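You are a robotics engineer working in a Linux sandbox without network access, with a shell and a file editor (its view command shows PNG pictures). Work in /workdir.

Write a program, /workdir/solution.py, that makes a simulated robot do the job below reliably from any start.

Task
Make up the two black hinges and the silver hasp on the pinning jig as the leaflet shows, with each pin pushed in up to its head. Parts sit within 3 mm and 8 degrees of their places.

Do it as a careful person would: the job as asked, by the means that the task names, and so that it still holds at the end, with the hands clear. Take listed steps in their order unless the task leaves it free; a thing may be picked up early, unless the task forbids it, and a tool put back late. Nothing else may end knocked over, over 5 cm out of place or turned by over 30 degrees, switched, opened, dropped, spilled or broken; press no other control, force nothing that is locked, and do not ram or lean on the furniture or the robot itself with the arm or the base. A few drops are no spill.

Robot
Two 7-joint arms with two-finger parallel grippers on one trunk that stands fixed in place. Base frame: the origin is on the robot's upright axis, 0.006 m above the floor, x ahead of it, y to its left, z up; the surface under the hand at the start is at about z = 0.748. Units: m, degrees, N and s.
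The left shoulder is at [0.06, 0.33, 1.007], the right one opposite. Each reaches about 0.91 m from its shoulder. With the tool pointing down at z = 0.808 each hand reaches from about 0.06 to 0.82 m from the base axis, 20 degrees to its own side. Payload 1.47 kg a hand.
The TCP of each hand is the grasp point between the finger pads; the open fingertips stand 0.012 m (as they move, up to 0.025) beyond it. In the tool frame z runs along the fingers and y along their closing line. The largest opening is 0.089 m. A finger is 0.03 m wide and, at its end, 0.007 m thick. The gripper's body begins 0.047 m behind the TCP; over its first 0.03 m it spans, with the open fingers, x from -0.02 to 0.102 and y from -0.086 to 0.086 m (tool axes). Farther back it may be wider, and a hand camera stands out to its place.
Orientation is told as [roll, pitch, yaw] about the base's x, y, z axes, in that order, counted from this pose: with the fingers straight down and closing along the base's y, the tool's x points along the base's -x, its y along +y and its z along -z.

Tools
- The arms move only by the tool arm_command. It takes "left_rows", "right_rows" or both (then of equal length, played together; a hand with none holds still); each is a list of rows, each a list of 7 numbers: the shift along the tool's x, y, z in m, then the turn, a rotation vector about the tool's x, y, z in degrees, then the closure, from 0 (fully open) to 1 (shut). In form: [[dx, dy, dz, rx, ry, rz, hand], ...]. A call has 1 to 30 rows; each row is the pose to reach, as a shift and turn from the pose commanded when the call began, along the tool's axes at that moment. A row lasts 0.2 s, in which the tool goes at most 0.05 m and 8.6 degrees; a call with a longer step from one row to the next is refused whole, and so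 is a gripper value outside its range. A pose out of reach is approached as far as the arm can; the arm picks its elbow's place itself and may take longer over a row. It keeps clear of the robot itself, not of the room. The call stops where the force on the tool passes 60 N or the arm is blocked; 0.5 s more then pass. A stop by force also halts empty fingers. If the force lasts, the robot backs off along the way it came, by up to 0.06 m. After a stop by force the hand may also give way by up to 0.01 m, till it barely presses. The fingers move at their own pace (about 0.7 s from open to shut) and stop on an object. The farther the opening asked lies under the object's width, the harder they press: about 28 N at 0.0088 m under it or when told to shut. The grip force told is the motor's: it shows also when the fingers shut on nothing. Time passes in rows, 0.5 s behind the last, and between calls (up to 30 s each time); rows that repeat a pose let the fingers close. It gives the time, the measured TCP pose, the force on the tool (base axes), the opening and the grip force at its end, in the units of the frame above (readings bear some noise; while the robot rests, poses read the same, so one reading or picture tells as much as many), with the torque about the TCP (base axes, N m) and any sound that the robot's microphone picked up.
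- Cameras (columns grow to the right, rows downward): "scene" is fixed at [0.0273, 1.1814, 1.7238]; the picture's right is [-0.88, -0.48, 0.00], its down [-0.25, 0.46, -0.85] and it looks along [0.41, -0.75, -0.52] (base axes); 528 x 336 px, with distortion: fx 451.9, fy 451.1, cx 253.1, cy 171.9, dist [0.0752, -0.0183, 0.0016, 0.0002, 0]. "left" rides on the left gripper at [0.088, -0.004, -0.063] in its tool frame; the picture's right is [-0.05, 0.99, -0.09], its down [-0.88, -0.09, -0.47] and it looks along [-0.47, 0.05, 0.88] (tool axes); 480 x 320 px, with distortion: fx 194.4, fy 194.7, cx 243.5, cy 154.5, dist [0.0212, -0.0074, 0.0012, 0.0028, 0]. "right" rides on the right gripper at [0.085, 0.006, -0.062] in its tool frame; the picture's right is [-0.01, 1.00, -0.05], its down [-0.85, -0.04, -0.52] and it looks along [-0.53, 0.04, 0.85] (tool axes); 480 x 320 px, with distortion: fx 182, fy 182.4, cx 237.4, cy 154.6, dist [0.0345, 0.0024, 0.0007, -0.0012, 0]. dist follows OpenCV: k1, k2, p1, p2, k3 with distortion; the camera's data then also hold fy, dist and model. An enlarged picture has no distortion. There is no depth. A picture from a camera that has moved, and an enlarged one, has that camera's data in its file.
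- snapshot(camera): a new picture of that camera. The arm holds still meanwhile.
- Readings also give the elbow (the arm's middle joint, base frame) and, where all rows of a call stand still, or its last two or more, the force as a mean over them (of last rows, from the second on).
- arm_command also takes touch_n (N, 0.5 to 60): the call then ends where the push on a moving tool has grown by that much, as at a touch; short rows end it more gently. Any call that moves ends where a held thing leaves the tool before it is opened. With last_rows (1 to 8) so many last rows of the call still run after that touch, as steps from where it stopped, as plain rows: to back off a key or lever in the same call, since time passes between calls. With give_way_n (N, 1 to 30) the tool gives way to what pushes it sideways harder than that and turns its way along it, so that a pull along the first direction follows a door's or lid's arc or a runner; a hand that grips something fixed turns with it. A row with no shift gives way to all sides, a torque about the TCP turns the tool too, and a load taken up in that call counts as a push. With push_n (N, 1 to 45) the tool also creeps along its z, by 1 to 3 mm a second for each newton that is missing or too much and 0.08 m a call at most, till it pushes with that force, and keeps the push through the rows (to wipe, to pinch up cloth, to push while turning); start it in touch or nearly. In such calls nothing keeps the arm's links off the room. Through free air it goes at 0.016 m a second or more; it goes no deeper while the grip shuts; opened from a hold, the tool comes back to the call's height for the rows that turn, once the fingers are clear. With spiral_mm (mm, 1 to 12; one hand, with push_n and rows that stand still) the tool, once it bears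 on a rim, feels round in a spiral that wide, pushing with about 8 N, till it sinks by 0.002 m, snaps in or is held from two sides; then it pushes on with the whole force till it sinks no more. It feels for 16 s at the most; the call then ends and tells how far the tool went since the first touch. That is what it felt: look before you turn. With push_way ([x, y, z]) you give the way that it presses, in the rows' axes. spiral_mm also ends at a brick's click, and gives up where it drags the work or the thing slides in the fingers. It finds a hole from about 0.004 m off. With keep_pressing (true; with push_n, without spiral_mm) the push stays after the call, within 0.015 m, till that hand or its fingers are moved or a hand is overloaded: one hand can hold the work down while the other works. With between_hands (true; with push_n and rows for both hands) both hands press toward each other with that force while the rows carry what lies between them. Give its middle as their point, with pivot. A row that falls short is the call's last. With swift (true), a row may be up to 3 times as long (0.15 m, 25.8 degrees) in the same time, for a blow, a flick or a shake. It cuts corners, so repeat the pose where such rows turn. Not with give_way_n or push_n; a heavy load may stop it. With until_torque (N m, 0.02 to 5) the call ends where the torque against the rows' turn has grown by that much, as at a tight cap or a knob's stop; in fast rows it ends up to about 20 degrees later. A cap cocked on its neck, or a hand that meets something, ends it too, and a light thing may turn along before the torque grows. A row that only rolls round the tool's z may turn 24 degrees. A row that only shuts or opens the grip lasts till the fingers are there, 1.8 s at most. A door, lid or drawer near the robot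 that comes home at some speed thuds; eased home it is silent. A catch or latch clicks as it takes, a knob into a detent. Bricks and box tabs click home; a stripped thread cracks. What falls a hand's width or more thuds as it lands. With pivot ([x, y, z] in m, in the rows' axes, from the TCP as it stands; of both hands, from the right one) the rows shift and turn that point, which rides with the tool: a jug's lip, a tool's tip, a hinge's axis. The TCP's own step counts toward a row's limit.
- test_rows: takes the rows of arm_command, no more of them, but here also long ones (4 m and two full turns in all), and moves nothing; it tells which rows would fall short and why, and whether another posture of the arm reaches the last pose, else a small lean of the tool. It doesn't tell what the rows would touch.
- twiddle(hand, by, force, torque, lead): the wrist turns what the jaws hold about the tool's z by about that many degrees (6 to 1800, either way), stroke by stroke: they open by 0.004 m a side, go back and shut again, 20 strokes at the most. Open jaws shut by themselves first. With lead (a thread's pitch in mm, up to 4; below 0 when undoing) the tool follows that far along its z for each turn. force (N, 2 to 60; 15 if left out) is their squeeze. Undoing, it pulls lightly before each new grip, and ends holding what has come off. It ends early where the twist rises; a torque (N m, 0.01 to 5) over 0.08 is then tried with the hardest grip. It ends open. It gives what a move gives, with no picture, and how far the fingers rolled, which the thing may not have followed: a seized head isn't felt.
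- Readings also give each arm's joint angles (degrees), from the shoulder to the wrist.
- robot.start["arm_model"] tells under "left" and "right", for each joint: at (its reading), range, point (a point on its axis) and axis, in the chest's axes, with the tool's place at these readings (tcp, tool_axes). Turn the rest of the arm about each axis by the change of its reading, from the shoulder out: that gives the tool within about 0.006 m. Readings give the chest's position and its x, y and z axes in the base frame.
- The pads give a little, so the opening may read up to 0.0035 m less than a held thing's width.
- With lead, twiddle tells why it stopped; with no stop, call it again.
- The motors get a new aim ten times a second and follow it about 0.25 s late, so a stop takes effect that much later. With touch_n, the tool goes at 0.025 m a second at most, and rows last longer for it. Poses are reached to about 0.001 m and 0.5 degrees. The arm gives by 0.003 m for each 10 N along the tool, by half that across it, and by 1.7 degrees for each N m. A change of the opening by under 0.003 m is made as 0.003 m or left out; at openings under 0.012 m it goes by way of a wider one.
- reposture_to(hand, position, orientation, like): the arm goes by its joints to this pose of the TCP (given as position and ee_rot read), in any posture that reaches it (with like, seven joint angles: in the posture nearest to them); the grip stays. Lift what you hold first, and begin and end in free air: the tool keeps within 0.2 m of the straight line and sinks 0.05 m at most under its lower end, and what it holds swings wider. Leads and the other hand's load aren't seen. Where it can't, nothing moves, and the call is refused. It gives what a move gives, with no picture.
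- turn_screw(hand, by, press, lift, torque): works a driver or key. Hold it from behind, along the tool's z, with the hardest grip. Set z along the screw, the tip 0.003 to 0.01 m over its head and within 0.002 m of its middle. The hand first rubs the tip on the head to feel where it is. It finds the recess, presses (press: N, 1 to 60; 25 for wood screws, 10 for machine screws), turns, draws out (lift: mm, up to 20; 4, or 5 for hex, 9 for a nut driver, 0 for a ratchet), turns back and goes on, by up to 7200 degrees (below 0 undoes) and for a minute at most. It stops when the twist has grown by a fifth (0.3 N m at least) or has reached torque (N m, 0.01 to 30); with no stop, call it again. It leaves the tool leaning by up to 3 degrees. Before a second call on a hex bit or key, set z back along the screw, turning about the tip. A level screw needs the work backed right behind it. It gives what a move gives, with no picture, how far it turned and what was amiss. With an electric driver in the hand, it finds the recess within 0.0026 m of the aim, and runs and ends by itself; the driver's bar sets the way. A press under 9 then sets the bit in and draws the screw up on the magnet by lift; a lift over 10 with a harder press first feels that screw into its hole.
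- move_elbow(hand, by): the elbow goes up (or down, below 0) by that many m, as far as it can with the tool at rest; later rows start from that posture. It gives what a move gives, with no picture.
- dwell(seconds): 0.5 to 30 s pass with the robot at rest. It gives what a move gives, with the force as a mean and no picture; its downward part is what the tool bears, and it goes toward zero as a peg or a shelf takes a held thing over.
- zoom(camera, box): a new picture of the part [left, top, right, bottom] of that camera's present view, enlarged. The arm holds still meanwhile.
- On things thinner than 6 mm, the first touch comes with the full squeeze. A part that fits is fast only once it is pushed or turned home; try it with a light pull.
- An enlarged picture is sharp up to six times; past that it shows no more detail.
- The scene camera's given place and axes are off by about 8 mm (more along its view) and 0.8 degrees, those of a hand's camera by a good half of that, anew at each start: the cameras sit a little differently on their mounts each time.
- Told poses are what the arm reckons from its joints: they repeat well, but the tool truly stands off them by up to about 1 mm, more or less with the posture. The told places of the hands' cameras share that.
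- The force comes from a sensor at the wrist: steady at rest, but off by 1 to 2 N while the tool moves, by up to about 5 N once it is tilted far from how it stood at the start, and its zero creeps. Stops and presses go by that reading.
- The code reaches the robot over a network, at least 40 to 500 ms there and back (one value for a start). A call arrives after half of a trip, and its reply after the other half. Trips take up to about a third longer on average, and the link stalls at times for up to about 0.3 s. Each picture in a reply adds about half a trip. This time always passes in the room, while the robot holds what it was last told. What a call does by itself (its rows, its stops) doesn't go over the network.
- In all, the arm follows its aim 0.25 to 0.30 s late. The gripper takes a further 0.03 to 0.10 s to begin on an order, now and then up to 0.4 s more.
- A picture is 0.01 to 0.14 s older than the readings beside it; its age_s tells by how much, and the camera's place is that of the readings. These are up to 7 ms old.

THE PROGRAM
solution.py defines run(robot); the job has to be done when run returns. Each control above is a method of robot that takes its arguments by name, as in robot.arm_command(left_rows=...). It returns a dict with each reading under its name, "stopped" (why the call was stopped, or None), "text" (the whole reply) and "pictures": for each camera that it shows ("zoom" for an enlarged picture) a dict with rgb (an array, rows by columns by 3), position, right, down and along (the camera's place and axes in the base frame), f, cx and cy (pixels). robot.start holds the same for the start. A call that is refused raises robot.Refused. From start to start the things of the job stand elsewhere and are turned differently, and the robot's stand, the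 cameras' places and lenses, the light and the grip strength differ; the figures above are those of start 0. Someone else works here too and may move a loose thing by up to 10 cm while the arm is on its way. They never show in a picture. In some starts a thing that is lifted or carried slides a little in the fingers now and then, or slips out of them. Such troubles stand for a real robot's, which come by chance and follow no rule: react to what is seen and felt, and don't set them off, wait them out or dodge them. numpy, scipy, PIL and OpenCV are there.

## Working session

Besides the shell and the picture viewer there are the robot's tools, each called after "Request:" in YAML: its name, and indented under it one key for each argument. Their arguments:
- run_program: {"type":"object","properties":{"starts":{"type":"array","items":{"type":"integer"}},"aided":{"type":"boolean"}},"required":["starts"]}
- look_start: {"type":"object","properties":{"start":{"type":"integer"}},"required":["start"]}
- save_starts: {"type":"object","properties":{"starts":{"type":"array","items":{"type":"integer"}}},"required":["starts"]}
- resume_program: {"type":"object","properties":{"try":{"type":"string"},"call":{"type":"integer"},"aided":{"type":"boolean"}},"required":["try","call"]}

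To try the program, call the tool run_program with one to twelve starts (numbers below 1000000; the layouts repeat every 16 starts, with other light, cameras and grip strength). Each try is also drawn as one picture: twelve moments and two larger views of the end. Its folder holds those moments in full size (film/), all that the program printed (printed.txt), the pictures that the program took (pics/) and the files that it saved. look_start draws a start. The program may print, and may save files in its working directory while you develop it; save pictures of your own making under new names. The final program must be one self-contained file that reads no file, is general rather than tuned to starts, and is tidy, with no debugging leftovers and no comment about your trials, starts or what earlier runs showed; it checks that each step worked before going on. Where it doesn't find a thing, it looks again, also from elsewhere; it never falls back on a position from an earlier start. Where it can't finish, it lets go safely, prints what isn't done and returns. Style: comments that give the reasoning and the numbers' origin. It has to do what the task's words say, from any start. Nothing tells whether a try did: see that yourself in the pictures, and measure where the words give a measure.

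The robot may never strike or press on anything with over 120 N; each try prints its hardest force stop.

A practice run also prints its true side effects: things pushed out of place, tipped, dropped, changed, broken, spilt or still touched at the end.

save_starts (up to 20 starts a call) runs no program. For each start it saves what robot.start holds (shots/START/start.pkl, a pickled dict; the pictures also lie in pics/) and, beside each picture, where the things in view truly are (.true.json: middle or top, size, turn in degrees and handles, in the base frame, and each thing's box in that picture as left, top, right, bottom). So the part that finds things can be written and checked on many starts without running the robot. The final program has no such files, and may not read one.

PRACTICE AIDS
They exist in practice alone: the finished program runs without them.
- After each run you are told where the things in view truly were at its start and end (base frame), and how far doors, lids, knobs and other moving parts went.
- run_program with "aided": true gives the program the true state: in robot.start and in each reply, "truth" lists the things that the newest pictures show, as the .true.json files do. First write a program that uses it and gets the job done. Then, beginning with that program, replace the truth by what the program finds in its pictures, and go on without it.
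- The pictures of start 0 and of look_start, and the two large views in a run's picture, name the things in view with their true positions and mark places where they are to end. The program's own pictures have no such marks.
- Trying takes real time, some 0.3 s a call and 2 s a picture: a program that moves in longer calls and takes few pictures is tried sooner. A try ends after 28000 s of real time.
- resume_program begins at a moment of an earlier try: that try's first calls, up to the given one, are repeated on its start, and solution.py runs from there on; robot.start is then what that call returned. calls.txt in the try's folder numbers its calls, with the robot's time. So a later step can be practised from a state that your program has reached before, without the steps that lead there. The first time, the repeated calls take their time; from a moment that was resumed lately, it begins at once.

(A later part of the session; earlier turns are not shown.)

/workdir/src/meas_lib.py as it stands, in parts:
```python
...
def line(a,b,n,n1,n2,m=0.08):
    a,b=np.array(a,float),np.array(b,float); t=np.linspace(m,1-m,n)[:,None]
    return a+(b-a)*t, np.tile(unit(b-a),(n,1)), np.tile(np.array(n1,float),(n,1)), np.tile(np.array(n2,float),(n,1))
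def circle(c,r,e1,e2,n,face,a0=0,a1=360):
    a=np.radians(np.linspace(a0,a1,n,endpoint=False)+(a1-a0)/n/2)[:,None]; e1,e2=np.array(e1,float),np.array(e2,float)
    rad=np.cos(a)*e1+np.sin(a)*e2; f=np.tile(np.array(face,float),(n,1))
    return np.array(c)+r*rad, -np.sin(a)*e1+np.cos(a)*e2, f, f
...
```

```bash
cd /workdir; cat src/p1_geo.py src/p2_shapes.py
```

```text
import itertools

import cv2
import numpy as np
from scipy.spatial.transform import Rotation

# ---------------------------------------------------------------------------------------------
# Geometry. Lengths are in mm, angles in degrees, poses are 4 x 4 matrices in the base frame.
# ---------------------------------------------------------------------------------------------

X, Y, Z = np.eye(3)


def unit(v):
    return v / np.maximum(np.linalg.norm(v, axis=-1, keepdims=True), 1e-12)


def wrap(angle):
    return (angle + 180.0) % 360.0 - 180.0


def bearing(v):
    return np.degrees(np.arctan2(v[1], v[0]))


def shift(v):
    pose = np.eye(4)
    pose[:3, 3] = v
    return pose


def turn(rotvec, about=(0.0, 0.0, 0.0)):
    """The pose change that turns by a rotation vector about a point."""
    pose = np.eye(4)
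    pose[:3, :3] = Rotation.from_rotvec(np.asarray(rotvec, float), degrees=True).as_matrix()
    pose[:3, 3] = about - pose[:3, :3] @ about
    return pose


def turn_between(a, b):
    """The rotation vector (base axes) that takes the axes of pose a to those of pose b."""
    return Rotation.from_matrix(b[:3, :3] @ a[:3, :3].T).as_rotvec(degrees=True)


def swing(a, b):
    """The shortest rotation vector that takes direction a to direction b."""
    axis = np.cross(a, b)
    return unit(axis) * np.degrees(np.arctan2(np.linalg.norm(axis), a @ b))


def apply(pose, points):
    return np.asarray(points, float) @ pose[:3, :3].T + pose[:3, 3]


def inverse(pose):
    return np.linalg.inv(pose)


def norm(v):
    return float(np.linalg.norm(v))


def spread(reach, step):
    """Evenly spaced values from -reach to reach, with 0 among them."""
    count = int(np.ceil(reach / step))
    return np.linspace(-reach, reach, 2 * count + 1)


# ---------------------------------------------------------------------------------------------
# Shapes. The kit comes in different sizes, but all of it grows by one factor. Its measures are
# given for size 1, at which a leaf is 50 mm wide; they are the proportions that enlarged
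# pictures of the parts show. The factor itself is measured on the jig at each start.
# ---------------------------------------------------------------------------------------------

SHEET = 2.4                       # thickness of all plates, and depth of the jig's pocket
KNUCKLE = 5.7                     # outer radius of a knuckle, and height of its axis
LEAF_LENGTH, LEAF_HALF = 42.0, 25.0
HOLE_X, OUTER_HOLE_Y, INNER_HOLE_Y = 28.0, 16.0, 10.0
PEG_HEIGHT = 7.0
PITCH = 115.0                     # from one hinge axis to the next on the jig
SLOT_X = 70.0                     # from the hasp's axis to its slot, and so to the staple
LOOP_HALF, LOOP_TOP = 9.0, 26.4   # the staple's upright loop
PIN_LENGTH, HEAD_LENGTH, HEAD_RADIUS = 51.0, 14.0, 5.95


def rounded_box(x0, x1, y0, y1, radius):
    """An anticlockwise outline; radius is one value, or one for each corner from (x1, y1) on."""
    points = []
    corners = [(x1, y1, 1, 1), (x0, y1, -1, 1), (x0, y0, -1, -1), (x1, y0, 1, -1)]
    for i, ((x, y, sx, sy), r) in enumerate(zip(corners, np.broadcast_to(radius, 4))):
        angles = np.radians(90 * i + np.linspace(0, 90, 13))
        points.append(np.c_[x - sx * r + r * np.cos(angles), y - sy * r + r * np.sin(angles)])
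    return np.vstack(points)


def ring(x, y, radius):
    return rounded_box(x - radius, x + radius, y - radius, y + radius, radius)


def along_outline(outline, spacing):
    """Evenly spaced points on a closed outline, with their tangents."""
    closed = np.vstack([outline, outline[:1]])
    run = np.r_[0, np.cumsum(np.linalg.norm(np.diff(closed, axis=0), axis=1) + 1e-9)]
    count = max(12, int(run[-1] / spacing))
    marks = (np.arange(count) + 0.5) * run[-1] / count

    def at(s):
        return np.c_[np.interp(s, run, closed[:, 0]), np.interp(s, run, closed[:, 1])]

    return at(marks), unit(at(marks + 0.2) - at(marks - 0.2))


class Plate:
    """A convex outline with holes, between two heights of its own frame."""

    def __init__(self, outline, low, high, holes=(), frame=np.eye(4), hides=True, spacing=1.2):
        loops = [along_outline(outline, spacing)] + [along_outline(h[::-1], 1.0) for h in holes]
        self.points, self.tangents = (np.vstack(part) for part in zip(*loops))
        self.low, self.high, self.frame, self.hides = low, high, frame, hides
        self.hull = apply(frame, [[*p, z] for p in outline[::2] for z in (low, high)])

    def edges(self, eye, blur, dark):
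        """Points and tangents of the edges seen from eye.

        A wall that is seen has two edges. Where they lie closer than blur, they merge into the
        stronger one: the outer one for a dark part, the rim of the face for a bright one.
        """
        eye = apply(inverse(self.frame), eye)
        near, far = (self.high, self.low) if eye[2] > self.low else (self.low, self.high)
        flat = np.zeros(len(self.points))
        rim, foot = np.c_[self.points, flat + near], np.c_[self.points, flat + far]
        tangents = np.c_[self.tangents, flat]
        wall = (np.cross(tangents, Z) * unit(eye - rim)).sum(1) * (self.high - self.low)
        merged = (wall > 0) & (wall < blur)
        use_rim = ~(merged & dark)
        use_foot = (wall >= blur) | (merged & dark)
        return (apply(self.frame, np.vstack([rim[use_rim], foot[use_foot]])),
                np.vstack([tangents[use_rim], tangents[use_foot]]) @ self.frame[:3, :3].T)


class Turned:
    """A convex solid of revolution about the z of its own frame; profile lists (z, radius)."""

    hides = True

    def __init__(self, profile, frame, bright_end=False):
        self.profile, self.frame, self.bright_end = np.array(profile, float), frame, bright_end
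        angles = np.radians(np.arange(0, 360, 20))
        self.hull = apply(frame, [[r * np.cos(a), r * np.sin(a), z]
                                  for z, r in profile for a in angles])

    def edges(self, eye, blur, dark):
        """Points and tangents of the outline seen from eye, and the rim of a bright end."""
        eye = apply(inverse(self.frame), eye)
        steps = unit(np.diff(self.profile, axis=0))
        faces = np.vstack([[-1, 0], np.c_[-steps[:, 1], steps[:, 0]], [1, 0]])
        points, tangents = [], []
        for i, (z, r) in enumerate(self.profile):
            angles = np.linspace(0, 2 * np.pi, max(12, int(6 * r)), endpoint=False)
            radial = np.c_[np.cos(angles), np.sin(angles), 0 * angles]
            circle = r * radial + z * Z
            before, after = (((f[0] * Z + f[1] * radial) * (eye - circle)).sum(1) > 0
                             for f in faces[i:i + 2])
            keep = before != after
            if self.bright_end and i == len(steps):
                keep |= after
            points.append(circle[keep])
            tangents.append(np.cross(Z, radial)[keep])
        for (z0, r0), (z1, r1) in zip(self.profile, self.profile[1:]):
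            cosine = (r0 + (r1 - r0) / (z1 - z0) * (eye[2] - z0)) / max(norm(eye[:2]), 1e-6)
            count = int((z1 - z0) / 1.0)
            if abs(cosine) < 1 and count:
                for angle in np.arctan2(eye[1], eye[0]) + np.arccos(cosine) * np.array([1, -1]):
                    radial = np.array([np.cos(angle), np.sin(angle), 0])
                    a, b = r0 * radial + z0 * Z, r1 * radial + z1 * Z
                    points.append(a + np.outer((np.arange(count) + 0.5) / count, b - a))
                    tangents.append(np.tile(unit(b - a), (count, 1)))
        return apply(self.frame, np.vstack(points)), np.vstack(tangents) @ self.frame[:3, :3].T


class Block:
    """A box that hides what lies behind it, but whose own edges aren't used."""

    hides = True

    def __init__(self, xs, ys, zs):
        self.hull = np.array(list(itertools.product(xs, ys, zs)), float)

    def edges(self, eye, blur, dark):
        return np.zeros((0, 3)), np.zeros((0, 3))


class Shape:
    def __init__(self, name, colour, pieces):
        self.name, self.colour, self.pieces = name, colour, pieces
        self.hull = np.vstack([piece.hull for piece in pieces])
        self.middle = (self.hull.min(0) + self.hull.max(0)) / 2


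class Body:
    """A shape with a pose and a size; support is the share of its edges that a picture showed."""

    def __init__(self, shape, pose, size=1.0, support=0.0):
        self.shape, self.pose, self.size, self.support = shape, pose, size, support

    def at(self, points):
        return apply(self.pose, self.size * np.asarray(points, float))

    def local(self, points):
        return apply(inverse(self.pose), points) / self.size

    def moved(self, change):
        return Body(self.shape, change @ self.pose, self.size, self.support)

    @property
    def middle(self):
        return self.at(self.shape.middle)

    @property
    def corners(self):
        return self.at(self.shape.hull)


# Every part's axes are those of the jig once the part is in its place: x along the jig towards
# the pocket, y the way the pins go in, z up. A leaf's origin lies under the middle of its
# hinge axis, the staple's under its middle, a pin's on its axis where the head begins.
ALONG_Y = turn([-90, 0, 0])
UPRIGHT = turn([90, 0, 0])


def leaf_shape(name, colour, side, length, half_width, hole_y, knuckles, slots=()):
    x0, x1 = sorted([6.3 * side, length * side])
    holes = [ring(HOLE_X * side, y, 2.9) for y in (-hole_y, hole_y)] + list(slots)
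    pieces = [Plate(rounded_box(x0, x1, -half_width, half_width, 2.0), 0.0, SHEET, holes)]
    for y0, y1 in knuckles:
        profile = [(y0, KNUCKLE - 0.5), (y0 + 0.5, KNUCKLE), (y1 - 0.5, KNUCKLE),
                   (y1, KNUCKLE - 0.5)]
        pieces.append(Turned(profile, shift([0, 0, KNUCKLE]) @ ALONG_Y))
        pieces.append(Block([2.0 * side, 8.0 * side], [y0 + 0.5, y1 - 0.5], [0.0, SHEET]))
    return Shape(name, colour, pieces)


END_KNUCKLES, MIDDLE_KNUCKLE = [(-LEAF_HALF, -11.2), (11.2, LEAF_HALF)], [(-10.3, 10.3)]
OUTER = leaf_shape("outer hinge leaf", "black", -1, LEAF_LENGTH, LEAF_HALF, OUTER_HOLE_Y,
                   END_KNUCKLES)
HASP = leaf_shape("outer hasp leaf", "silver", -1, LEAF_LENGTH, LEAF_HALF, OUTER_HOLE_Y,
                  END_KNUCKLES)
INNER = leaf_shape("inner hinge leaf", "black", 1, LEAF_LENGTH, LEAF_HALF, INNER_HOLE_Y,
                   MIDDLE_KNUCKLE)
STRAP = leaf_shape("hasp strap", "silver", 1, 94.0, 17.0, INNER_HOLE_Y, MIDDLE_KNUCKLE,
                   [rounded_box(SLOT_X - 10.2, SLOT_X + 10.2, -2.4, 2.4, 0.0)])
STAPLE = Shape("staple", "silver", [
    Plate(rounded_box(-14, 14, -19, 19, 3.0), 0.0, SHEET, [ring(0, y, 2.1) for y in (-12, 12)],
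          hides=False),
    Plate(rounded_box(-LOOP_HALF, LOOP_HALF, SHEET, LOOP_TOP, [LOOP_HALF, LOOP_HALF, 0, 0]),
          -1.5, 1.5, [ring(0, LOOP_TOP - LOOP_HALF, 4.3)], UPRIGHT)])
PIN = Shape("pin", "brass", [
    Turned([(-HEAD_LENGTH, 3.95), (-11.75, HEAD_RADIUS), (-0.5, HEAD_RADIUS), (0, 5.5)], ALONG_Y),
    Turned([(0, 2.45), (47.7, 2.45), (PIN_LENGTH, 1.0)], ALONG_Y)])

# The jig's origin lies on its top, under the middle hinge. Its near side is flush with the
# leaves, so that the pins' heads hang free.
JIG_X, JIG_Y = (-170.0, 225.0), (-LEAF_HALF, 40.0)
PEG_PLACES = [(joint * PITCH + x, side * y) for joint in (-1, 0, 1) for side in (-1, 1)
              for x, y in ((-HOLE_X, OUTER_HOLE_Y), (HOLE_X, INNER_HOLE_Y))]
JIG = Shape("jig", "wood", [
    Plate(rounded_box(*JIG_X, *JIG_Y, 0.0), 0.0, 0.0,
          [rounded_box(PITCH + SLOT_X - 14.55, PITCH + SLOT_X + 14.55, -19.55, 19.55, 0.0)],
          hides=False, spacing=3.0),
    *[Turned([(0, 2.6), (2.6, 2.6), (5.0, 2.15), (PEG_HEIGHT, 1.15)], shift([x, y, 0]), True)
      for x, y in PEG_PLACES]])

# The fingers, in the tool frame.
FULL_OPENING = 88.9
PAD_HALF, FINGER_THICKNESS = 15.0, 7.0


def fingertip_reach(opening):
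    """How far the tips stand beyond the TCP: they swing on links 55 mm long, from the 12 mm of
    the open hand to 25 mm at the most, as the robot's description has it."""
    return np.sqrt(55.0 ** 2 - (opening / 2 - 9.0) ** 2) - 30.0


FINGER = dict(a=15.0, tip=0.0, gap=0.0, b=16.0, tip2=1.0, th=6.0, r=3.0, r1=2.0, x=0.0)


def finger_shape(opening):
    d = FINGER
    tip, pieces = fingertip_reach(opening), []
    for side in (-1, 1):
        def span(a, b):
            return sorted([side * (opening / 2 + a), side * (opening / 2 + b)])

        pieces.append(Plate(rounded_box(d['x']-d['a'], d['x']+d['a'], tip - 37, tip + d['tip'], d['r1']), *span(d['gap'], 2.0), frame=UPRIGHT, spacing=0.8))
        pieces.append(Plate(rounded_box(d['x']-d['b'], d['x']+d['b'], tip - 38, tip + d['tip2'], d['r']), *span(2.0, d['th']), frame=UPRIGHT, spacing=0.8))
        pieces.append(Block([-9, 9], span(5.0, 11.5), [tip - 45, tip - 9]))
        pieces.append(Block([-17, 17], span(-0.5, 22.0), [tip - 62, tip - 35]))
    return Shape("fingers", "black", pieces)
```

```bash
cd /workdir; cat src/p3_vision.py
```

```text
# ---------------------------------------------------------------------------------------------
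# Measuring with pictures: a body's edges are projected, and its pose is changed until they lie
# on the edges that the picture shows.
# ---------------------------------------------------------------------------------------------

DIRECTIONS = 24   # edge normals are sorted into steps of 15 degrees


class Picture:
    """An enlarged (and so undistorted) picture of a hand's camera."""

    def __init__(self, data, tool, mount, opening):
        self.rgb = data["rgb"].astype(np.float32)
        self.f, self.centre = float(data["f"]), np.array([data["cx"], data["cy"]], float)
        self.limit = np.array(self.rgb.shape[1::-1]) - 1
        self.tool, self.camera = tool, tool @ mount
        self.fingers = Body(finger_shape(opening), tool)
        self.cache = {}

    @property
    def eye(self):
        return self.camera[:3, 3]

    def project(self, points):
        seen = (points - self.eye) @ self.camera[:3, :3]
        return self.f * seen[..., :2] / np.maximum(seen[..., 2:], 1.0) + self.centre

    def pixel_size(self, point):
        return max((point - self.eye) @ self.camera[:3, 2], 20.0) / self.f

    def holds(self, pixels, margin=3):
        return ((pixels >= margin) & (pixels <= self.limit - margin)).all(-1)

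    def covered(self, pixels, corners, margin):
        """Which pixels lie in the picture of the convex solid with these corners."""
        hull = cv2.convexHull(self.project(corners).astype(np.float32))[:, 0].astype(float)
        sides = unit(np.roll(hull, -1, axis=0) - hull)
        outward = np.vstack([np.c_[sides[:, 1], -sides[:, 0]], np.eye(2), -np.eye(2)])
        return (pixels @ outward.T < (hull @ outward.T).max(0) + margin).all(-1)

    def contrast(self, colour):
        """The channels in which things of this colour stand out, in units of their grain.

        Brass is hardly brighter than wood and carries streaks of light, but nothing else is so
        poor in blue. For all else, brightness and both colour differences are used.
        """
        key = colour == "brass"
        if key not in self.cache:
            r, g, b = cv2.split(cv2.GaussianBlur(self.rgb, (0, 0), 0.9 if key else 0.7))
            if key:
                channels = (600 * (g - b) / (r + g + b + 40))[..., None]
            else:
                channels = np.dstack([(r + g + b) / 3, r - g, (r + g) / 2 - b])
                channels *= 100 / max(np.median(channels[..., 0]), 30.0)
            grain = np.median(np.linalg.norm(np.diff(channels, axis=1), axis=2))
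            self.cache[key] = np.ascontiguousarray(channels / max(grain, 1.0), np.float32)
        return self.cache[key]

    def edge_maps(self, colour, blur):
        """For each direction of the normal, how much each pixel looks like such an edge."""
        key = (colour == "brass", round(blur, 1))
        if key not in self.cache:
            self.cache[key] = edge_maps(self.contrast(colour), key[1])
        return self.cache[key]


def edge_maps(channels, blur):
    smooth = cv2.GaussianBlur(channels, (0, 0), blur).reshape(channels.shape)
    gy, gx = np.gradient(smooth * np.float32(np.hypot(blur, 1.0)), axis=(0, 1))
    xx, xy, yy = (gx * gx).sum(2), (gx * gy).sum(2), (gy * gy).sum(2)
    energy = xx + yy + 1e-6
    strength = energy / (energy + 16.0)   # an edge of four times the grain counts half
    maps = []
    for angle in np.arange(DIRECTIONS) * 2 * np.pi / DIRECTIONS:
        c, s = float(np.cos(angle)), float(np.sin(angle))
        agreement = np.maximum(2 * (c * c * xx + 2 * c * s * xy + s * s * yy) / energy - 1, 0)
        maps.append(strength * agreement ** 2)
    return np.array(maps, np.float32)


def direction_index(normals):
    angles = np.arctan2(normals[..., 1], normals[..., 0])
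    return np.round(angles * DIRECTIONS / (2 * np.pi)).astype(int) % DIRECTIONS


def visible_edges(body, picture, others=()):
    """The body's edge points that nothing hides: (points, pixels, normals in the picture)."""
    pixel = picture.pixel_size(body.middle)
    eye, dark = body.local(picture.eye), body.shape.colour == "black"
    found = [piece.edges(eye, 3 * pixel / body.size, dark) for piece in body.shape.pieces]
    owner = np.concatenate([np.full(len(p), i) for i, (p, _) in enumerate(found)])
    points, tangents = (np.vstack(part) for part in zip(*found))
    pixels = picture.project(body.at(points))
    run = picture.project(body.at(points + 0.1 * tangents)) - pixels
    keep = picture.holds(pixels)
    for i, piece in enumerate(body.shape.pieces):
        if piece.hides:
            keep &= (owner == i) | ~picture.covered(pixels, body.at(piece.hull), 0.5)
    if body.shape.name != "fingers":
        others = [picture.fingers, *others]
    for other in others:
        for piece in other.shape.pieces:
            keep &= ~picture.covered(pixels, other.at(piece.hull), 2.0 + 0.5 / pixel)
    return body.at(points[keep]), pixels[keep], unit(np.c_[run[keep, 1], -run[keep, 0]])


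def nearest_edges(picture, colour, pixels, normals, reach):
    """For each pixel, the way along its normal to the likeliest edge, and that edge's weight."""
    channels = picture.contrast(colour)
    way = np.arange(-reach - 1.0, reach + 1.01, 0.25)
    profile = 0.0
    for aside in (-1.5, 0.0, 1.5):
        start = pixels + aside * np.c_[normals[:, 1], -normals[:, 0]]
        grid = (start[:, None] + way[None, :, None] * normals[:, None]).astype(np.float32)
        values = cv2.remap(channels, grid, None, cv2.INTER_CUBIC, borderMode=cv2.BORDER_REPLICATE)
        profile = profile + values.reshape(len(pixels), len(way), -1) / 3
    slope, way = np.linalg.norm(profile[:, 4:] - profile[:, :-4], axis=2), way[3:-3]
    before, here, after = slope[:, :-2], slope[:, 1:-1], slope[:, 2:]
    strength = ((here >= after) & (here > before)) * here ** 2 / (here ** 2 + 9.0)
    best = (np.arange(len(pixels)), (strength * np.exp(-0.5 * (way / reach) ** 2)).argmax(1))
    bend = np.minimum(before[best] - 2 * here[best] + after[best], -1e-6)
    between = np.clip(0.125 * (before[best] - after[best]) / bend, -0.125, 0.125)
    return way[best[1]] + between, strength[best]


def best_of(body, picture, changes, step, others=()):
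    """The body under that one of the pose changes with which its edges match the picture best."""
    points, _, normals = visible_edges(body, picture, others)
    if len(points) < 10:
        return body
    every = max(1, len(points) // 150)
    points, normals = points[::every], normals[::every]
    blur = float(np.clip(0.5 * step / picture.pixel_size(body.middle), 0.6, 3.0))
    maps = picture.edge_maps(body.shape.colour, blur)
    changes = np.asarray(changes)
    tried = points @ changes[:, :3, :3].transpose(0, 2, 1) + changes[:, None, :3, 3]
    pixels = np.clip(np.round(picture.project(tried)).astype(int), 0, picture.limit)
    scores = maps[direction_index(normals), pixels[..., 1], pixels[..., 0]].mean(1)
    return body.moved(changes[scores.argmax()])


def combined(turns, *shifts):
    """All pose changes that are made up of one of the turns and one shift out of each list."""
    sums = np.zeros((1, 3))
    for options in shifts:
        sums = (sums[:, None] + np.asarray(options)[None]).reshape(-1, 3)
    changes = np.repeat(np.asarray(turns)[:, None], len(sums), axis=1)
    changes[..., :3, 3] += sums
    return changes.reshape(-1, 4, 4)


def search_level(body, picture, reach, yaw, height=0.0, others=()):
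    """Tries the body at other places, headings and heights (along the line of sight)."""
    step = max(1.0, picture.pixel_size(body.middle))
    sight = body.middle - picture.eye
    lever = np.linalg.norm(body.corners - body.middle, axis=1).max()
    turns = [turn(a * Z, body.middle) for a in spread(yaw, np.degrees(1.3 * step / lever))]
    changes = combined(turns, np.outer(spread(reach, step), X), np.outer(spread(reach, step), Y),
                       np.outer(spread(height, step * norm(sight) / lever), sight / sight[2]))
    return best_of(body, picture, changes, step, others)


def edge_equations(body, picture, others, reach):
    """Each edge point's miss (pixels) and weight, and how the miss changes with the body's shift
    (mm), its turn about its middle (degrees) and its growth (a fraction)."""
    points, pixels, normals = visible_edges(body, picture, others)
    if not len(points):
        return np.zeros(0), np.zeros(0), np.zeros((0, 7))
    miss, weight = nearest_edges(picture, body.shape.colour, pixels, normals, reach)
    axes = picture.camera[:3, :3]
    depth = (points - picture.eye) @ axes[:, 2]
    pull = np.c_[picture.f * normals, -((pixels - picture.centre) * normals).sum(1)]
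    pull = pull @ axes.T / depth[:, None]
    lever = points - body.middle
    return miss, weight, np.c_[pull, np.radians(np.cross(lever, pull)), (lever * pull).sum(1)]


def fit(body, pictures, others=(), height=10.0, tilt=0.0, grow=0.0, reach=5.0):
    """The body fitted to the pictures' edges, which are sought up to reach pixels away.

    height (mm), tilt (degrees) and grow (a fraction) tell how unsure the given body is in these
    respects; 0 keeps them as they are.
    """
    doubt = np.maximum([10.0, 10.0, height, tilt, tilt, 10.0, grow], 1e-6)
    total, support = np.zeros(7), 0.0
    for now in np.r_[np.geomspace(reach, 1.5, 7), 1.5]:
        found = [edge_equations(body, picture, others, now) for picture in pictures]
        miss, weight, slopes = (np.concatenate(part) for part in zip(*found))
        if len(miss) < 20:
            return Body(body.shape, body.pose, body.size, 0.0)
        support = float(np.mean((np.abs(miss) < 0.9) & (weight > 0.3)))
        step = np.zeros(7)
        for _ in range(3):   # misses beyond a third of the reach count less and less
            trust = weight / (1 + ((miss - slopes @ step) / (now / 3)) ** 2) ** 2
            step = np.linalg.solve(slopes.T @ (slopes * trust[:, None]) + np.diag(doubt ** -2),
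                                   slopes.T @ (miss * trust) - total / doubt ** 2)
        total += step
        middle = body.middle
        body = Body(body.shape, turn(step[3:6]) @ body.pose, body.size * (1 + step[6]))
        body = body.moved(shift(middle + step[:3] - body.middle))
    body.support = support
    return body
```

```bash
cd /workdir; cat src/p5_arm.py src/dbg.py src/collect.py src/show.py; tail -20 runs/008_start31/log.txt
```

```text
# ---------------------------------------------------------------------------------------------
# The arms.
# ---------------------------------------------------------------------------------------------

# From the arm's model: the wrist lies 247 mm behind the TCP and 76 mm beside the tool's axis,
# and can be 649 mm from the shoulder at the most.
WRIST_BACK, WRIST_ASIDE, ARM_LENGTH = 247.0, 76.0, 649.0
ROW_MM, ROW_DEGREES, MOST_ROWS = 40.0, 8.0, 30   # a little under the limits of arm_command


class Trouble(Exception):
    """A step didn't work; it may be tried again."""


def hand_pose(heading, lean, place=(0.0, 0.0, 0.0)):
    """The tool with its camera towards the heading and its fingers leaning that way."""
    return shift(place) @ turn(heading * Z) @ turn(180 * X) @ turn(lean * Y)


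def lean_and_heading(pose):
    lean = swing(-Z, pose[:3, 2])
    return lean, bearing((turn(-lean) @ pose)[:3, 0])


def angles_of(pose):
    """Roll, pitch and yaw as the robot tells them."""
    return Rotation.from_matrix((pose @ turn(180 * Y))[:3, :3]).as_euler("xyz", degrees=True)


class Arm:
    def __init__(self, robot, name):
        self.robot, self.name, self.side = robot, name, 1 if name == "left" else -1
        start = robot.start
        self.shoulder = 1000 * np.add(start["chest position"], start["arm_model"][name]["point"][0])
        self.read(start)
        self.asked = self.opening
        self.lens = start["pictures"][name]
        camera = shift(1000 * np.asarray(self.lens["position"]))
        axes = np.column_stack([self.lens[key] for key in ("right", "down", "along")])
        camera[:3, :3] = Rotation.from_matrix(axes).as_matrix()
        self.mount = inverse(self.pose) @ camera

    def read(self, reply):
        def reading(what):
            return np.asarray(reply[f"{self.name}_{what}"], float)

        rotvec = Rotation.from_euler("xyz", reading("ee_rot"), degrees=True).as_rotvec(degrees=True)
        self.pose = shift(1000 * reading("position")) @ turn(rotvec) @ turn(180 * Y)
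        self.force, self.joints = reading("force"), reading("joint angles")
        self.opening, self.elbow = 1000 * float(reading("width")), 1000 * reading("elbow")
        self.stopped = reply["stopped"]

    @property
    def place(self):
        return self.pose[:3, 3]

    def slack(self, pose):
        """How easily the pose is reached: the least of the arm's spare length, its distance from
        being folded up, and twice the last joint's spare degrees. Below 0 it isn't."""
        axis = pose[:3, 2]
        out = pose[:3, 3] - WRIST_BACK * axis - self.shoulder
        aside = unit(out - (out @ axis) * axis)
        stretch = norm(out - WRIST_ASIDE * aside)
        roll = norm(swing(aside, pose[:3, 0]))
        return min(ARM_LENGTH - 8 - stretch, stretch - 170, 2 * (165 - roll))

    def play(self, poses, opening=None, **options):
        """Goes through the poses, one to a row. Tells why it was stopped, if it was."""
        if opening is not None:
            self.asked = opening
        closure = float(np.clip(1 - self.asked / FULL_OPENING, 0, 1))
        for first in range(0, len(poses), MOST_ROWS):
            steps = [inverse(self.pose) @ pose for pose in poses[first:first + MOST_ROWS]]
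            rows = [[*(step[:3, 3] / 1000).tolist(), *turn_between(np.eye(4), step).tolist(),
                     closure] for step in steps]
            self.read(self.robot.arm_command(**{f"{self.name}_rows": rows}, **options))
            if self.stopped:
                break
        return self.stopped

    def path(self, goals, pace=ROW_MM):
        """Straight ways through the goals. The heading goes round on the side that the last
        joint allows: the camera never points back at the shoulder."""
        poses, start = [], self.pose
        lean, heading = lean_and_heading(start)
        free = bearing(self.place - self.shoulder) + self.side * self.joints[6]
        heading = free + wrap(heading - free)
        for goal in goals:
            new_lean, new_heading = lean_and_heading(goal)
            swivel = wrap(new_heading - heading)
            if abs(swivel) > 20:
                outward = bearing(goal[:3, 3] - self.shoulder)
                swivel = outward + wrap(new_heading - outward) - heading
            way = goal[:3, 3] - start[:3, 3]
            degrees = abs(swivel) + norm(new_lean - lean)
            count = max(1, int(np.ceil(max(norm(way) / pace, degrees / ROW_DEGREES))))
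            for part in np.arange(1, count + 1) / count:
                poses.append(shift(start[:3, 3] + part * way)
                             @ turn(lean + part * (new_lean - lean))
                             @ hand_pose(heading + part * swivel, 0.0))
            start, lean, heading = goal, new_lean, heading + swivel
        return poses

    def go(self, *goals, opening=None, pace=ROW_MM):
        """Moves through free air."""
        stopped = self.play(self.path(goals, pace), opening)
        if stopped:
            raise Trouble(f"the {self.name} arm was stopped: {stopped}")
        if norm(self.place - goals[-1][:3, 3]) > 8 or norm(turn_between(self.pose, goals[-1])) > 4:
            raise Trouble(f"the {self.name} arm fell short")

    def set_opening(self, opening):
        self.play([self.pose] * 2, opening)

    def reposture(self, pose):
        """Goes to a pose in free air with the elbow on top and the wrist untwisted."""
        outward = bearing(pose[:3, 3] - self.shoulder)
        roll = self.side * wrap(lean_and_heading(pose)[1] - outward)
        like = [float(-self.side * outward), 0.0, 0.0, 115.0, 0.0, 50.0, float(roll)]
        self.read(self.robot.reposture_to(hand=self.name, position=(pose[:3, 3] / 1000).tolist(),
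                                          orientation=angles_of(pose).tolist(), like=like))

    def viewpoint(self, point, heading, lean, distance):
        """The pose from which the camera has the point a little above its picture's middle,
        where the fingers don't hide it."""
        pose = hand_pose(heading, lean)
        return shift(point - apply(pose @ self.mount, distance * unit(np.array([0, -0.2, 1])))) @ pose

    def photograph(self, points):
        """An enlarged picture that just holds the points."""
        seen = apply(inverse(self.pose @ self.mount), points)
        pixels = self.lens["f"] * seen[:, :2] / np.maximum(seen[:, 2:], 10.0)
        whole = np.array(self.lens["rgb"].shape[1::-1], float)
        pixels = np.clip(pixels + [self.lens["cx"], self.lens["cy"]], 0, whole)
        half = whole / 2 * np.clip((np.ptp(pixels, axis=0) / whole).max(), 1 / 6, 1)
        middle = np.clip((pixels.min(0) + pixels.max(0)) / 2, half, whole - half)
        box = [int(round(v)) for v in (*(middle - half), *(middle + half))]
        data = self.robot.zoom(camera=self.name, box=box)["pictures"]["zoom"]
        return Picture(data, self.pose, self.mount, self.opening)


def around(points, margin):
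    """The points, moved out by the margin to all four sides."""
    sides = margin * np.array([X, -X, Y, -Y])
    return (np.reshape(points, (-1, 1, 3)) + sides).reshape(-1, 3)


# ---- development hooks (not part of the final program) ----
import pickle, sys, time, traceback
np.set_printoptions(suppress=True, linewidth=200, precision=2)
_LOG = open('log.txt', 'w'); _SHOTS = []; _STATE = dict(calls=0, truth=None, data=None, t=0)
def log(*a):
    print(f"[{_STATE['calls']} {_STATE['t']:.0f}s]", *a, file=_LOG); _LOG.flush()
class _Spy:
    def __init__(s, robot): s._r = robot; s.start = robot.start; s.Refused = robot.Refused
    def __getattr__(s, name):
        f = getattr(s._r, name)
        def call(**kw):
            r = f(**kw); _STATE['calls'] += 1; _STATE['t'] = r.get('t', _STATE['t']); _STATE['reply'] = r
            if name in ('zoom', 'snapshot'): _STATE['truth'] = r.get('truth'); _STATE['data'] = list(r['pictures'].values())[0]
            elif 'chest axes' in r['text']:
                extra = [l for l in r['text'].split('chest axes')[1].split('\n')[1:] if l and 'changed by as much' not in l and 'so far' not in l]
                if extra: log('   TEXT', ' | '.join(extra)[:300])
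            return r
        return call
_photo = Arm.photograph
def _photograph(self, points, tag=None):
    pic = _photo(self, points); pic.index = len(_SHOTS)
    _SHOTS.append(dict(_STATE['data'], tag=tag or sys._getframe(1).f_code.co_name, hand=self.name, tool=self.pose, mount=self.mount, opening=self.opening, q=self.joints, truth=_STATE['truth'], call=_STATE['calls'], fits=[]))
    return pic
Arm.photograph = _photograph
def dump(): pickle.dump(_SHOTS, open('shots.pkl', 'wb'))
def run(robot):
    robot=_Spy(robot)
    arms=[Arm(robot,'left'),Arm(robot,'right')]
    h=min(a.place[2] for a in arms)
    T={}
    try:
        for a in arms: a.reposture(hand_pose(0,20,[420,360*a.side,h]))
        for a in arms:
            for x,y in [(490,360),(490,120),(665,120),(665,360)]:
                a.go(hand_pose(0,20,[x,y*a.side,h]),opening=14)
                c=a.pose@a.mount
                a.photograph(apply(c,[[-78,-75,100],[78,27,100]]),'survey')
                for t in _STATE['truth']: T[(t['name'],tuple(t['centre']))]=t
            a.go(hand_pose(0,30,[560,300*a.side,h-110]))
            for w in (20,55,88.9):
                a.set_opening(w); tip=fingertip_reach(a.opening)
                a.photograph(apply(a.pose,list(itertools.product([-18,20],[-w/2-10,w/2+10],[tip-28,tip+6]))),'fingers')
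            a.go(hand_pose(0,20,[420,360*a.side,h]))
        T=list(T.values())
        for a in arms:
            mine=[t for t in T if t['name'] in ('outer hinge leaf','inner hinge leaf')]
            t=min(mine,key=lambda t:norm(np.array(t['centre'][:2])-[0.58,0.25*a.side])); P=1000*np.array(t['centre']); b=bearing(P-a.shoulder)
            for az,ln,d in [(0,25,260),(0,25,165),(75,20,165),(-75,20,165),(0,5,175)]:
                p=a.viewpoint(P,b+az,ln,d)
                if a.slack(p)<0: continue
                try: a.go(p,opening=70)
                except Trouble as e: log(e)
                a.photograph(around(P,45),'cal'); _SHOTS[-1]['thing']=t; log(a.name,az,ln,a.joints,a.elbow,a.slack(p))
            a.reposture(hand_pose(0,20,[480,300*a.side,h-60]))
            seen=set()
            for t in T:
                P=1000*np.array(t['centre'])
                if t['name'] in ('outer hasp leaf','slotted hasp strap','trunk staple','long hinge pin') and P[1]*a.side>0 and t['name'] not in seen:
                    seen.add(t['name'])
                    try: a.go(a.viewpoint(P,bearing(P-a.shoulder),25,175))
                    except Trouble as e: log(e)
                    a.photograph(around(P,55),'part'); _SHOTS[-1]['thing']=t; log(a.name,t['name'],a.joints,a.elbow)
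            a.reposture(hand_pose(0,20,[420,360*a.side,h]))
    except Exception: log(traceback.format_exc())
    dump()
import sys,pickle,re,numpy as np
from PIL import Image,ImageDraw
# show.py run regex cols scale
S=pickle.load(open(sys.argv[1]+'/shots.pkl','rb'))
cols,scale=int(sys.argv[3]),float(sys.argv[4])
ims=[]
for i,s in enumerate(S):
    if re.fullmatch(sys.argv[2],s['tag']) or re.fullmatch(sys.argv[2],str(i)):
        im=Image.fromarray(s['rgb']); im=im.resize((int(im.width*scale),int(im.height*scale)),Image.LANCZOS)
        im=im.point(lambda v:int(255*(v/255)**0.7))
        ImageDraw.Draw(im).text((3,3),f"{i} {s['tag']}",fill=(255,255,0)); ims.append(im)
w=max(i.width for i in ims);h=max(i.height for i in ims)
M=Image.new('RGB',(w*cols,h*((len(ims)+cols-1)//cols)))
for k,i in enumerate(ims): M.paste(i,((k%cols)*w,(k//cols)*h))
M.save('w/a.png')
[2 5s]    TEXT stopped (right hand): the arm was blocked; the commanded pose is now the measured one
[19 24s]    TEXT stopped in row 4 (right hand): the arm was blocked (forearm on something outside); the commanded pose is now the measured one
[19 24s] Traceback (most recent call last):
  File "solution.py", line 686, in run
    a.go(hand_pose(0,20,[x,y*a.side,h]),opening=14)
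    ~~~~^^^^^^^^^^^^^^^^^^^^^^^^^^^^^^^^^^^^^^^^^^^
  File "solution.py", line 612, in go
    raise Trouble(f"the {self.name} arm was stopped: {stopped}")
<run_path>.Trouble: the right arm was stopped: stopped in row 4 (right hand): the arm was blocked (forearm on something outside); the commanded pose is now the measured one
```

```bash
cd /workdir; ls runs/008_start31 runs/008_start31/film; cat runs/008_start31/calls.txt | cut -c1-250; cat runs/008_start31/log.txt | head
```

```text
runs/008_start31:
calls.txt
film
film.png
log.txt
pics
printed.txt
shots.pkl
solution.py

runs/008_start31/film:
00_0s.png
01_0s.png
02_5s.png
03_5s.png
04_11s.png
05_11s.png
06_16s.png
07_16s.png
08_22s.png
09_22s.png
10_24s.png
11_24s.png
1 3.6 s reposture_to
2 5.1 s reposture_to
3 6.7 s arm_command
4 6.8 s zoom
5 9.1 s arm_command
6 9.2 s zoom
7 11.0 s arm_command
8 11.1 s zoom
9 13.0 s arm_command
10 13.1 s zoom
11 15.0 s arm_command
12 16.3 s arm_command
13 16.4 s zoom
14 18.3 s arm_command
15 18.4 s zoom
16 19.9 s arm_command
17 20.0 s zoom
18 21.8 s arm_command
19 23.9 s arm_command
[2 5s]    TEXT stopped (right hand): the arm was blocked; the commanded pose is now the measured one
[19 24s]    TEXT stopped in row 4 (right hand): the arm was blocked (forearm on something outside); the commanded pose is now the measured one
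[19 24s] Traceback (most recent call last):
  File "solution.py", line 686, in run
    a.go(hand_pose(0,20,[x,y*a.side,h]),opening=14)
    ~~~~^^^^^^^^^^^^^^^^^^^^^^^^^^^^^^^^^^^^^^^^^^^
  File "solution.py", line 612, in go
    raise Trouble(f"the {self.name} arm was stopped: {stopped}")
<run_path>.Trouble: the right arm was stopped: stopped in row 4 (right hand): the arm was blocked (forearm on something outside); the commanded pose is now the measured one
```

View /workdir/runs/008_start31/film.png

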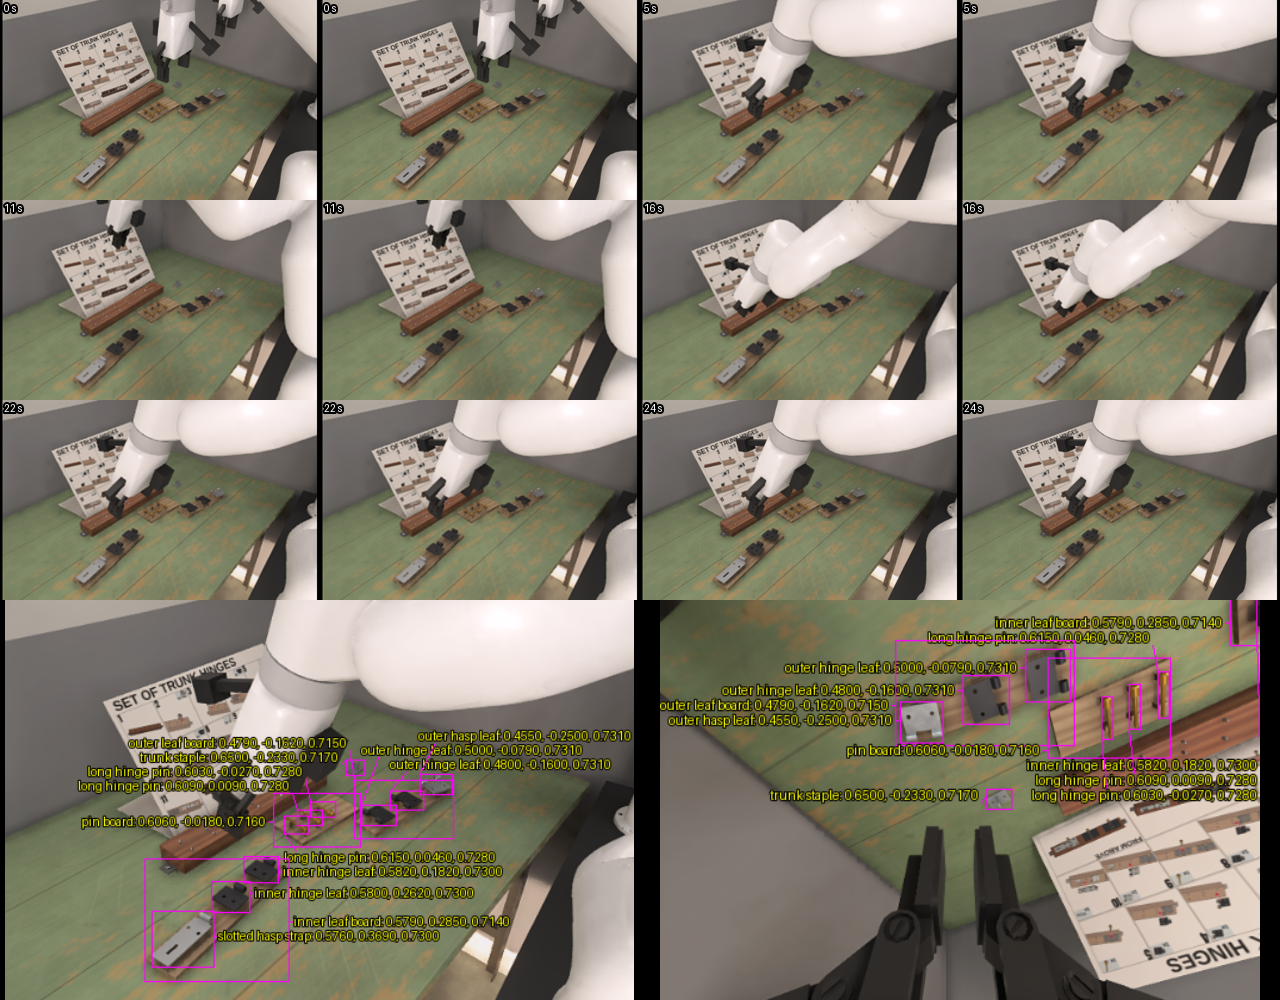

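```bash
cd /workdir; ls shots/15 shots/15/pics; cat src/mont.py; python src/mont.py w/a.png 4 0.8 0 $(for i in $(seq 0 15); do echo shots/$i/pics/*right.png; done)
```

```text
shots/15:
pics
start.pkl

shots/15/pics:
000_left.json
000_left.png
000_left.true.json
000_right.json
000_right.png
000_right.true.json
000_scene.json
000_scene.png
000_scene.true.json
import sys,numpy as np
from PIL import Image
# usage: mont.py out cols scale rot files...
out,cols,scale,rot=sys.argv[1],int(sys.argv[2]),float(sys.argv[3]),int(sys.argv[4])
ims=[Image.open(f).convert('RGB').rotate(rot,expand=True) for f in sys.argv[5:]]
ims=[i.resize((int(i.width*scale),int(i.height*scale)),Image.LANCZOS) for i in ims]
w=max(i.width for i in ims);h=max(i.height for i in ims)
rows=(len(ims)+cols-1)//cols
M=Image.new('RGB',(w*cols,h*rows))
for k,i in enumerate(ims): M.paste(i,((k%cols)*w,(k//cols)*h))
M.save(out)
```

View /workdir/w/a.png

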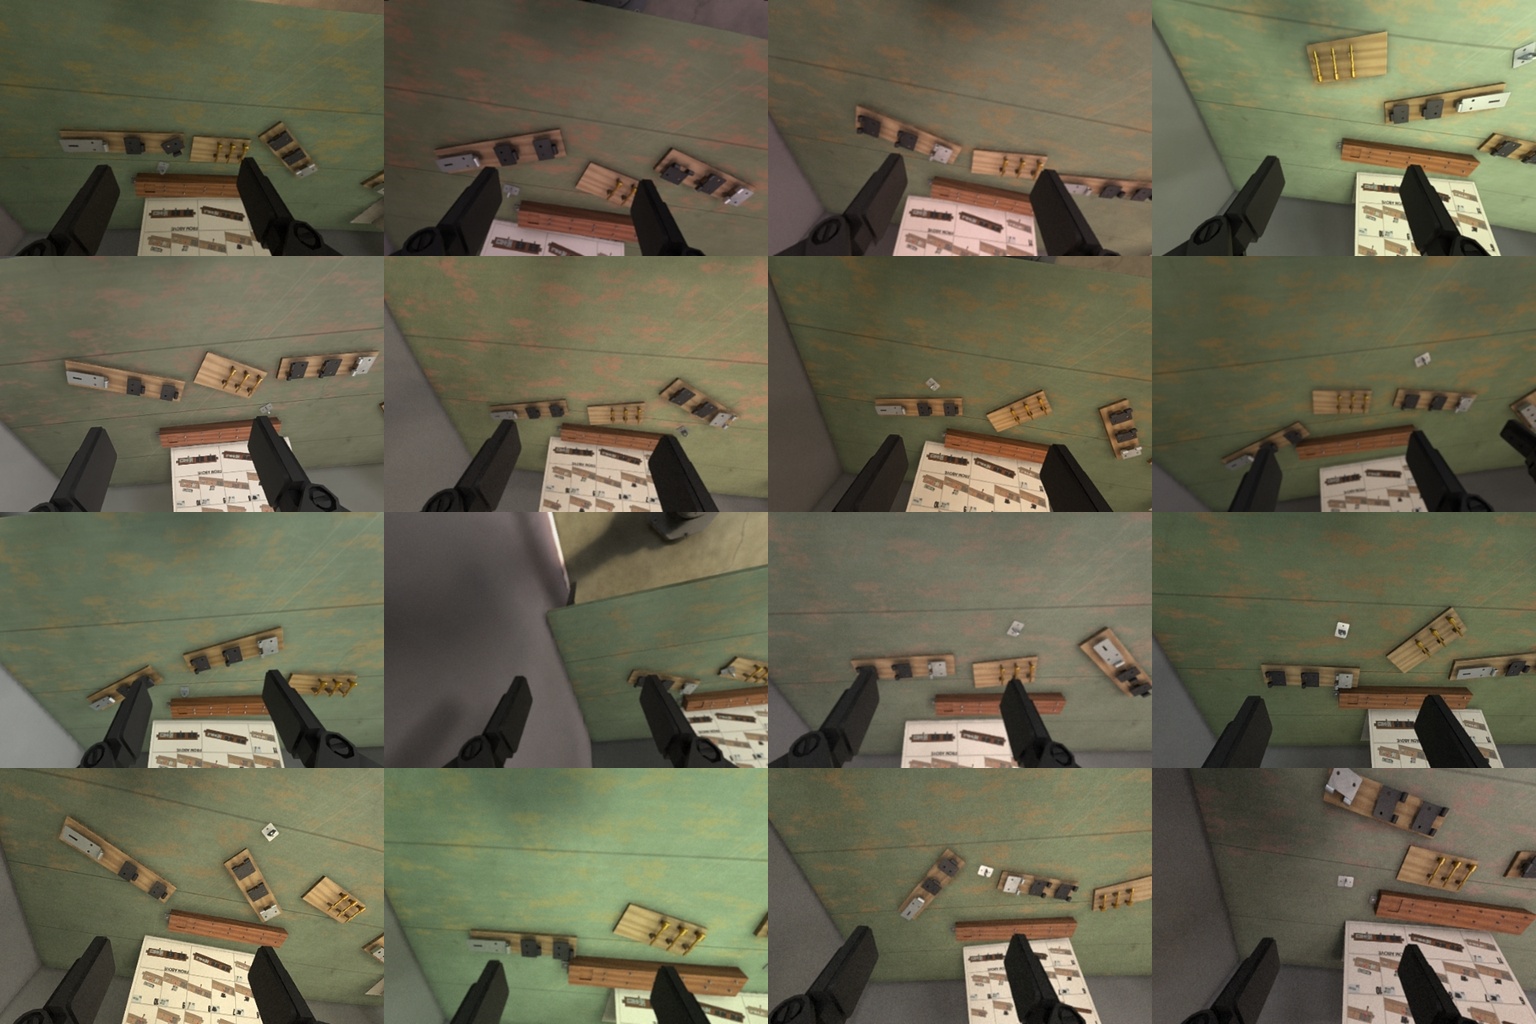

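```bash
cd /workdir; cat > w/ortho.py <<'E'
import pickle,numpy as np,cv2
Zs=[748,823,827,678,733,733,723,743,823,737,844,840,649,721,705,704]
ims=[]
for i in range(16):
    s=pickle.load(open(f'shots/{i}/start.pkl','rb'))
    xs=np.arange(1100,0,-5.);ys=np.arange(900,-1000,-5.)
    P=np.stack(np.broadcast_arrays(xs[:,None],ys[None],Zs[i]),-1)/1000
    out=np.zeros(P.shape,np.uint8)
    for cam in ('scene','left','right'):
        p=s['pictures'][cam]
        R=np.column_stack([p[k] for k in('right','down','along')])
        c=(P-p['position'])@R
        uv=(p['f']*c[...,:2]/np.maximum(c[...,2:],1e-3)+[p['cx'],p['cy']]).astype(np.float32)
        im=cv2.remap(p['rgb'],uv,None,cv2.INTER_LINEAR)
        ok=im.sum(2)>0
        if cam=='left': ok&=P[...,1]>0
        if cam=='right': ok&=P[...,1]<0
        out[ok]=im[ok]
    out=(255*(out/255)**0.7).astype(np.uint8)
    for y in range(-800,801,200): cv2.line(out,(int((900-y)/5),0),(int((900-y)/5),220),(255,255,255) if y==0 else (120,120,200),1)
    for x in range(200,1001,200): cv2.line(out,(0,int((1100-x)/5)),(380,int((1100-x)/5)),(120,120,200),1)
    for h in ('left','right'):
        for k,col in (('position',(255,0,0)),('elbow',(255,255,0))):
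            q=np.array(s[f'{h}_{k}'])*1000
            cv2.circle(out,(int((900-q[1])/5),int((1100-q[0])/5)),3,col,-1)
    cv2.putText(out,str(i),(3,15),0,0.5,(255,255,0))
    print(i,s['right_position'],s['right_elbow'],s['left_position'],s['left_elbow'], Zs[i])
    ims.append(out)
M=np.vstack([np.hstack(ims[k:k+4]) for k in range(0,16,4)])
cv2.imwrite('w/a.png',M[...,::-1])
E
python w/ortho.py
```

```text
0 [0.4439, -0.1318, 1.0168] [0.0759, -0.3441, 1.3041] [0.4287, 0.1747, 1.0784] [0.0729, 0.4078, 1.2938] 748
1 [0.3769, -0.1067, 1.0969] [0.0461, -0.3739, 1.301] [0.3393, 0.1956, 1.1552] [-0.0129, 0.4001, 1.287] 823
2 [0.4097, -0.3367, 1.0775] [0.0458, -0.5321, 1.225] [0.3916, 0.0105, 1.1697] [0.0981, 0.293, 1.3001] 827
3 [0.5782, -0.2814, 0.9513] [0.187, -0.439, 1.2541] [0.4725, 0.1397, 1.0045] [0.0888, 0.3191, 1.3029] 678
4 [0.4392, -0.2173, 1.0255] [0.108, -0.4852, 1.256] [0.4494, 0.1109, 1.0561] [0.0787, 0.323, 1.304] 733
5 [0.3803, -0.2633, 1.0872] [0.0189, -0.4769, 1.2632] [0.3776, 0.1041, 1.0742] [0.0432, 0.3679, 1.302] 733
6 [0.4156, -0.2028, 1.0312] [0.0519, -0.426, 1.288] [0.4283, 0.175, 1.0292] [0.073, 0.4109, 1.293] 723
7 [0.365, -0.1435, 1.095] [0.0361, -0.4119, 1.2921] [0.4446, 0.1291, 1.0231] [0.0741, 0.338, 1.304] 743
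8 [0.3786, -0.1004, 1.0931] [0.0479, -0.3671, 1.302] [0.3602, 0.152, 1.1659] [0.046, 0.409, 1.294] 823
9 [0.3505, -0.6056, 1.0792] [0.0359, -0.3179, 1.3029] [0.4247, 0.184, 1.0133] [0.0698, 0.4202, 1.2912] 737
10 [0.3718, -0.1223, 1.1451] [0.048, -0.3812, 1.3001] [0.333, 0.2059, 1.1431] [-0.0211, 0.412, 1.2811] 844
11 [0.3892, -0.3898, 1.164] [0.0448, -0.191, 1.2699] [0.3902, 0.0362, 1.0705] [0.07, 0.3179, 1.304] 840
12 [0.4598, -0.2884, 0.9743] [0.093, -0.504, 1.2461] [0.4552, 0.0843, 0.9975] [0.0959, 0.3071, 1.3019] 649
13 [0.5118, -0.2088, 0.9719] [0.179, -0.474, 1.2391] [0.4248, 0.1835, 1.0446] [0.038, 0.363, 1.3019] 721
14 [0.4877, -0.0819, 1.0505] [0.1201, -0.299, 1.297] [0.4478, 0.2908, 1.0212] [0.1111, 0.544, 1.207] 705
15 [0.5945, -0.2417, 0.9856] [0.183, -0.345, 1.278] [0.4325, 0.1646, 1.0374] [0.057, 0.368, 1.3019] 704
```

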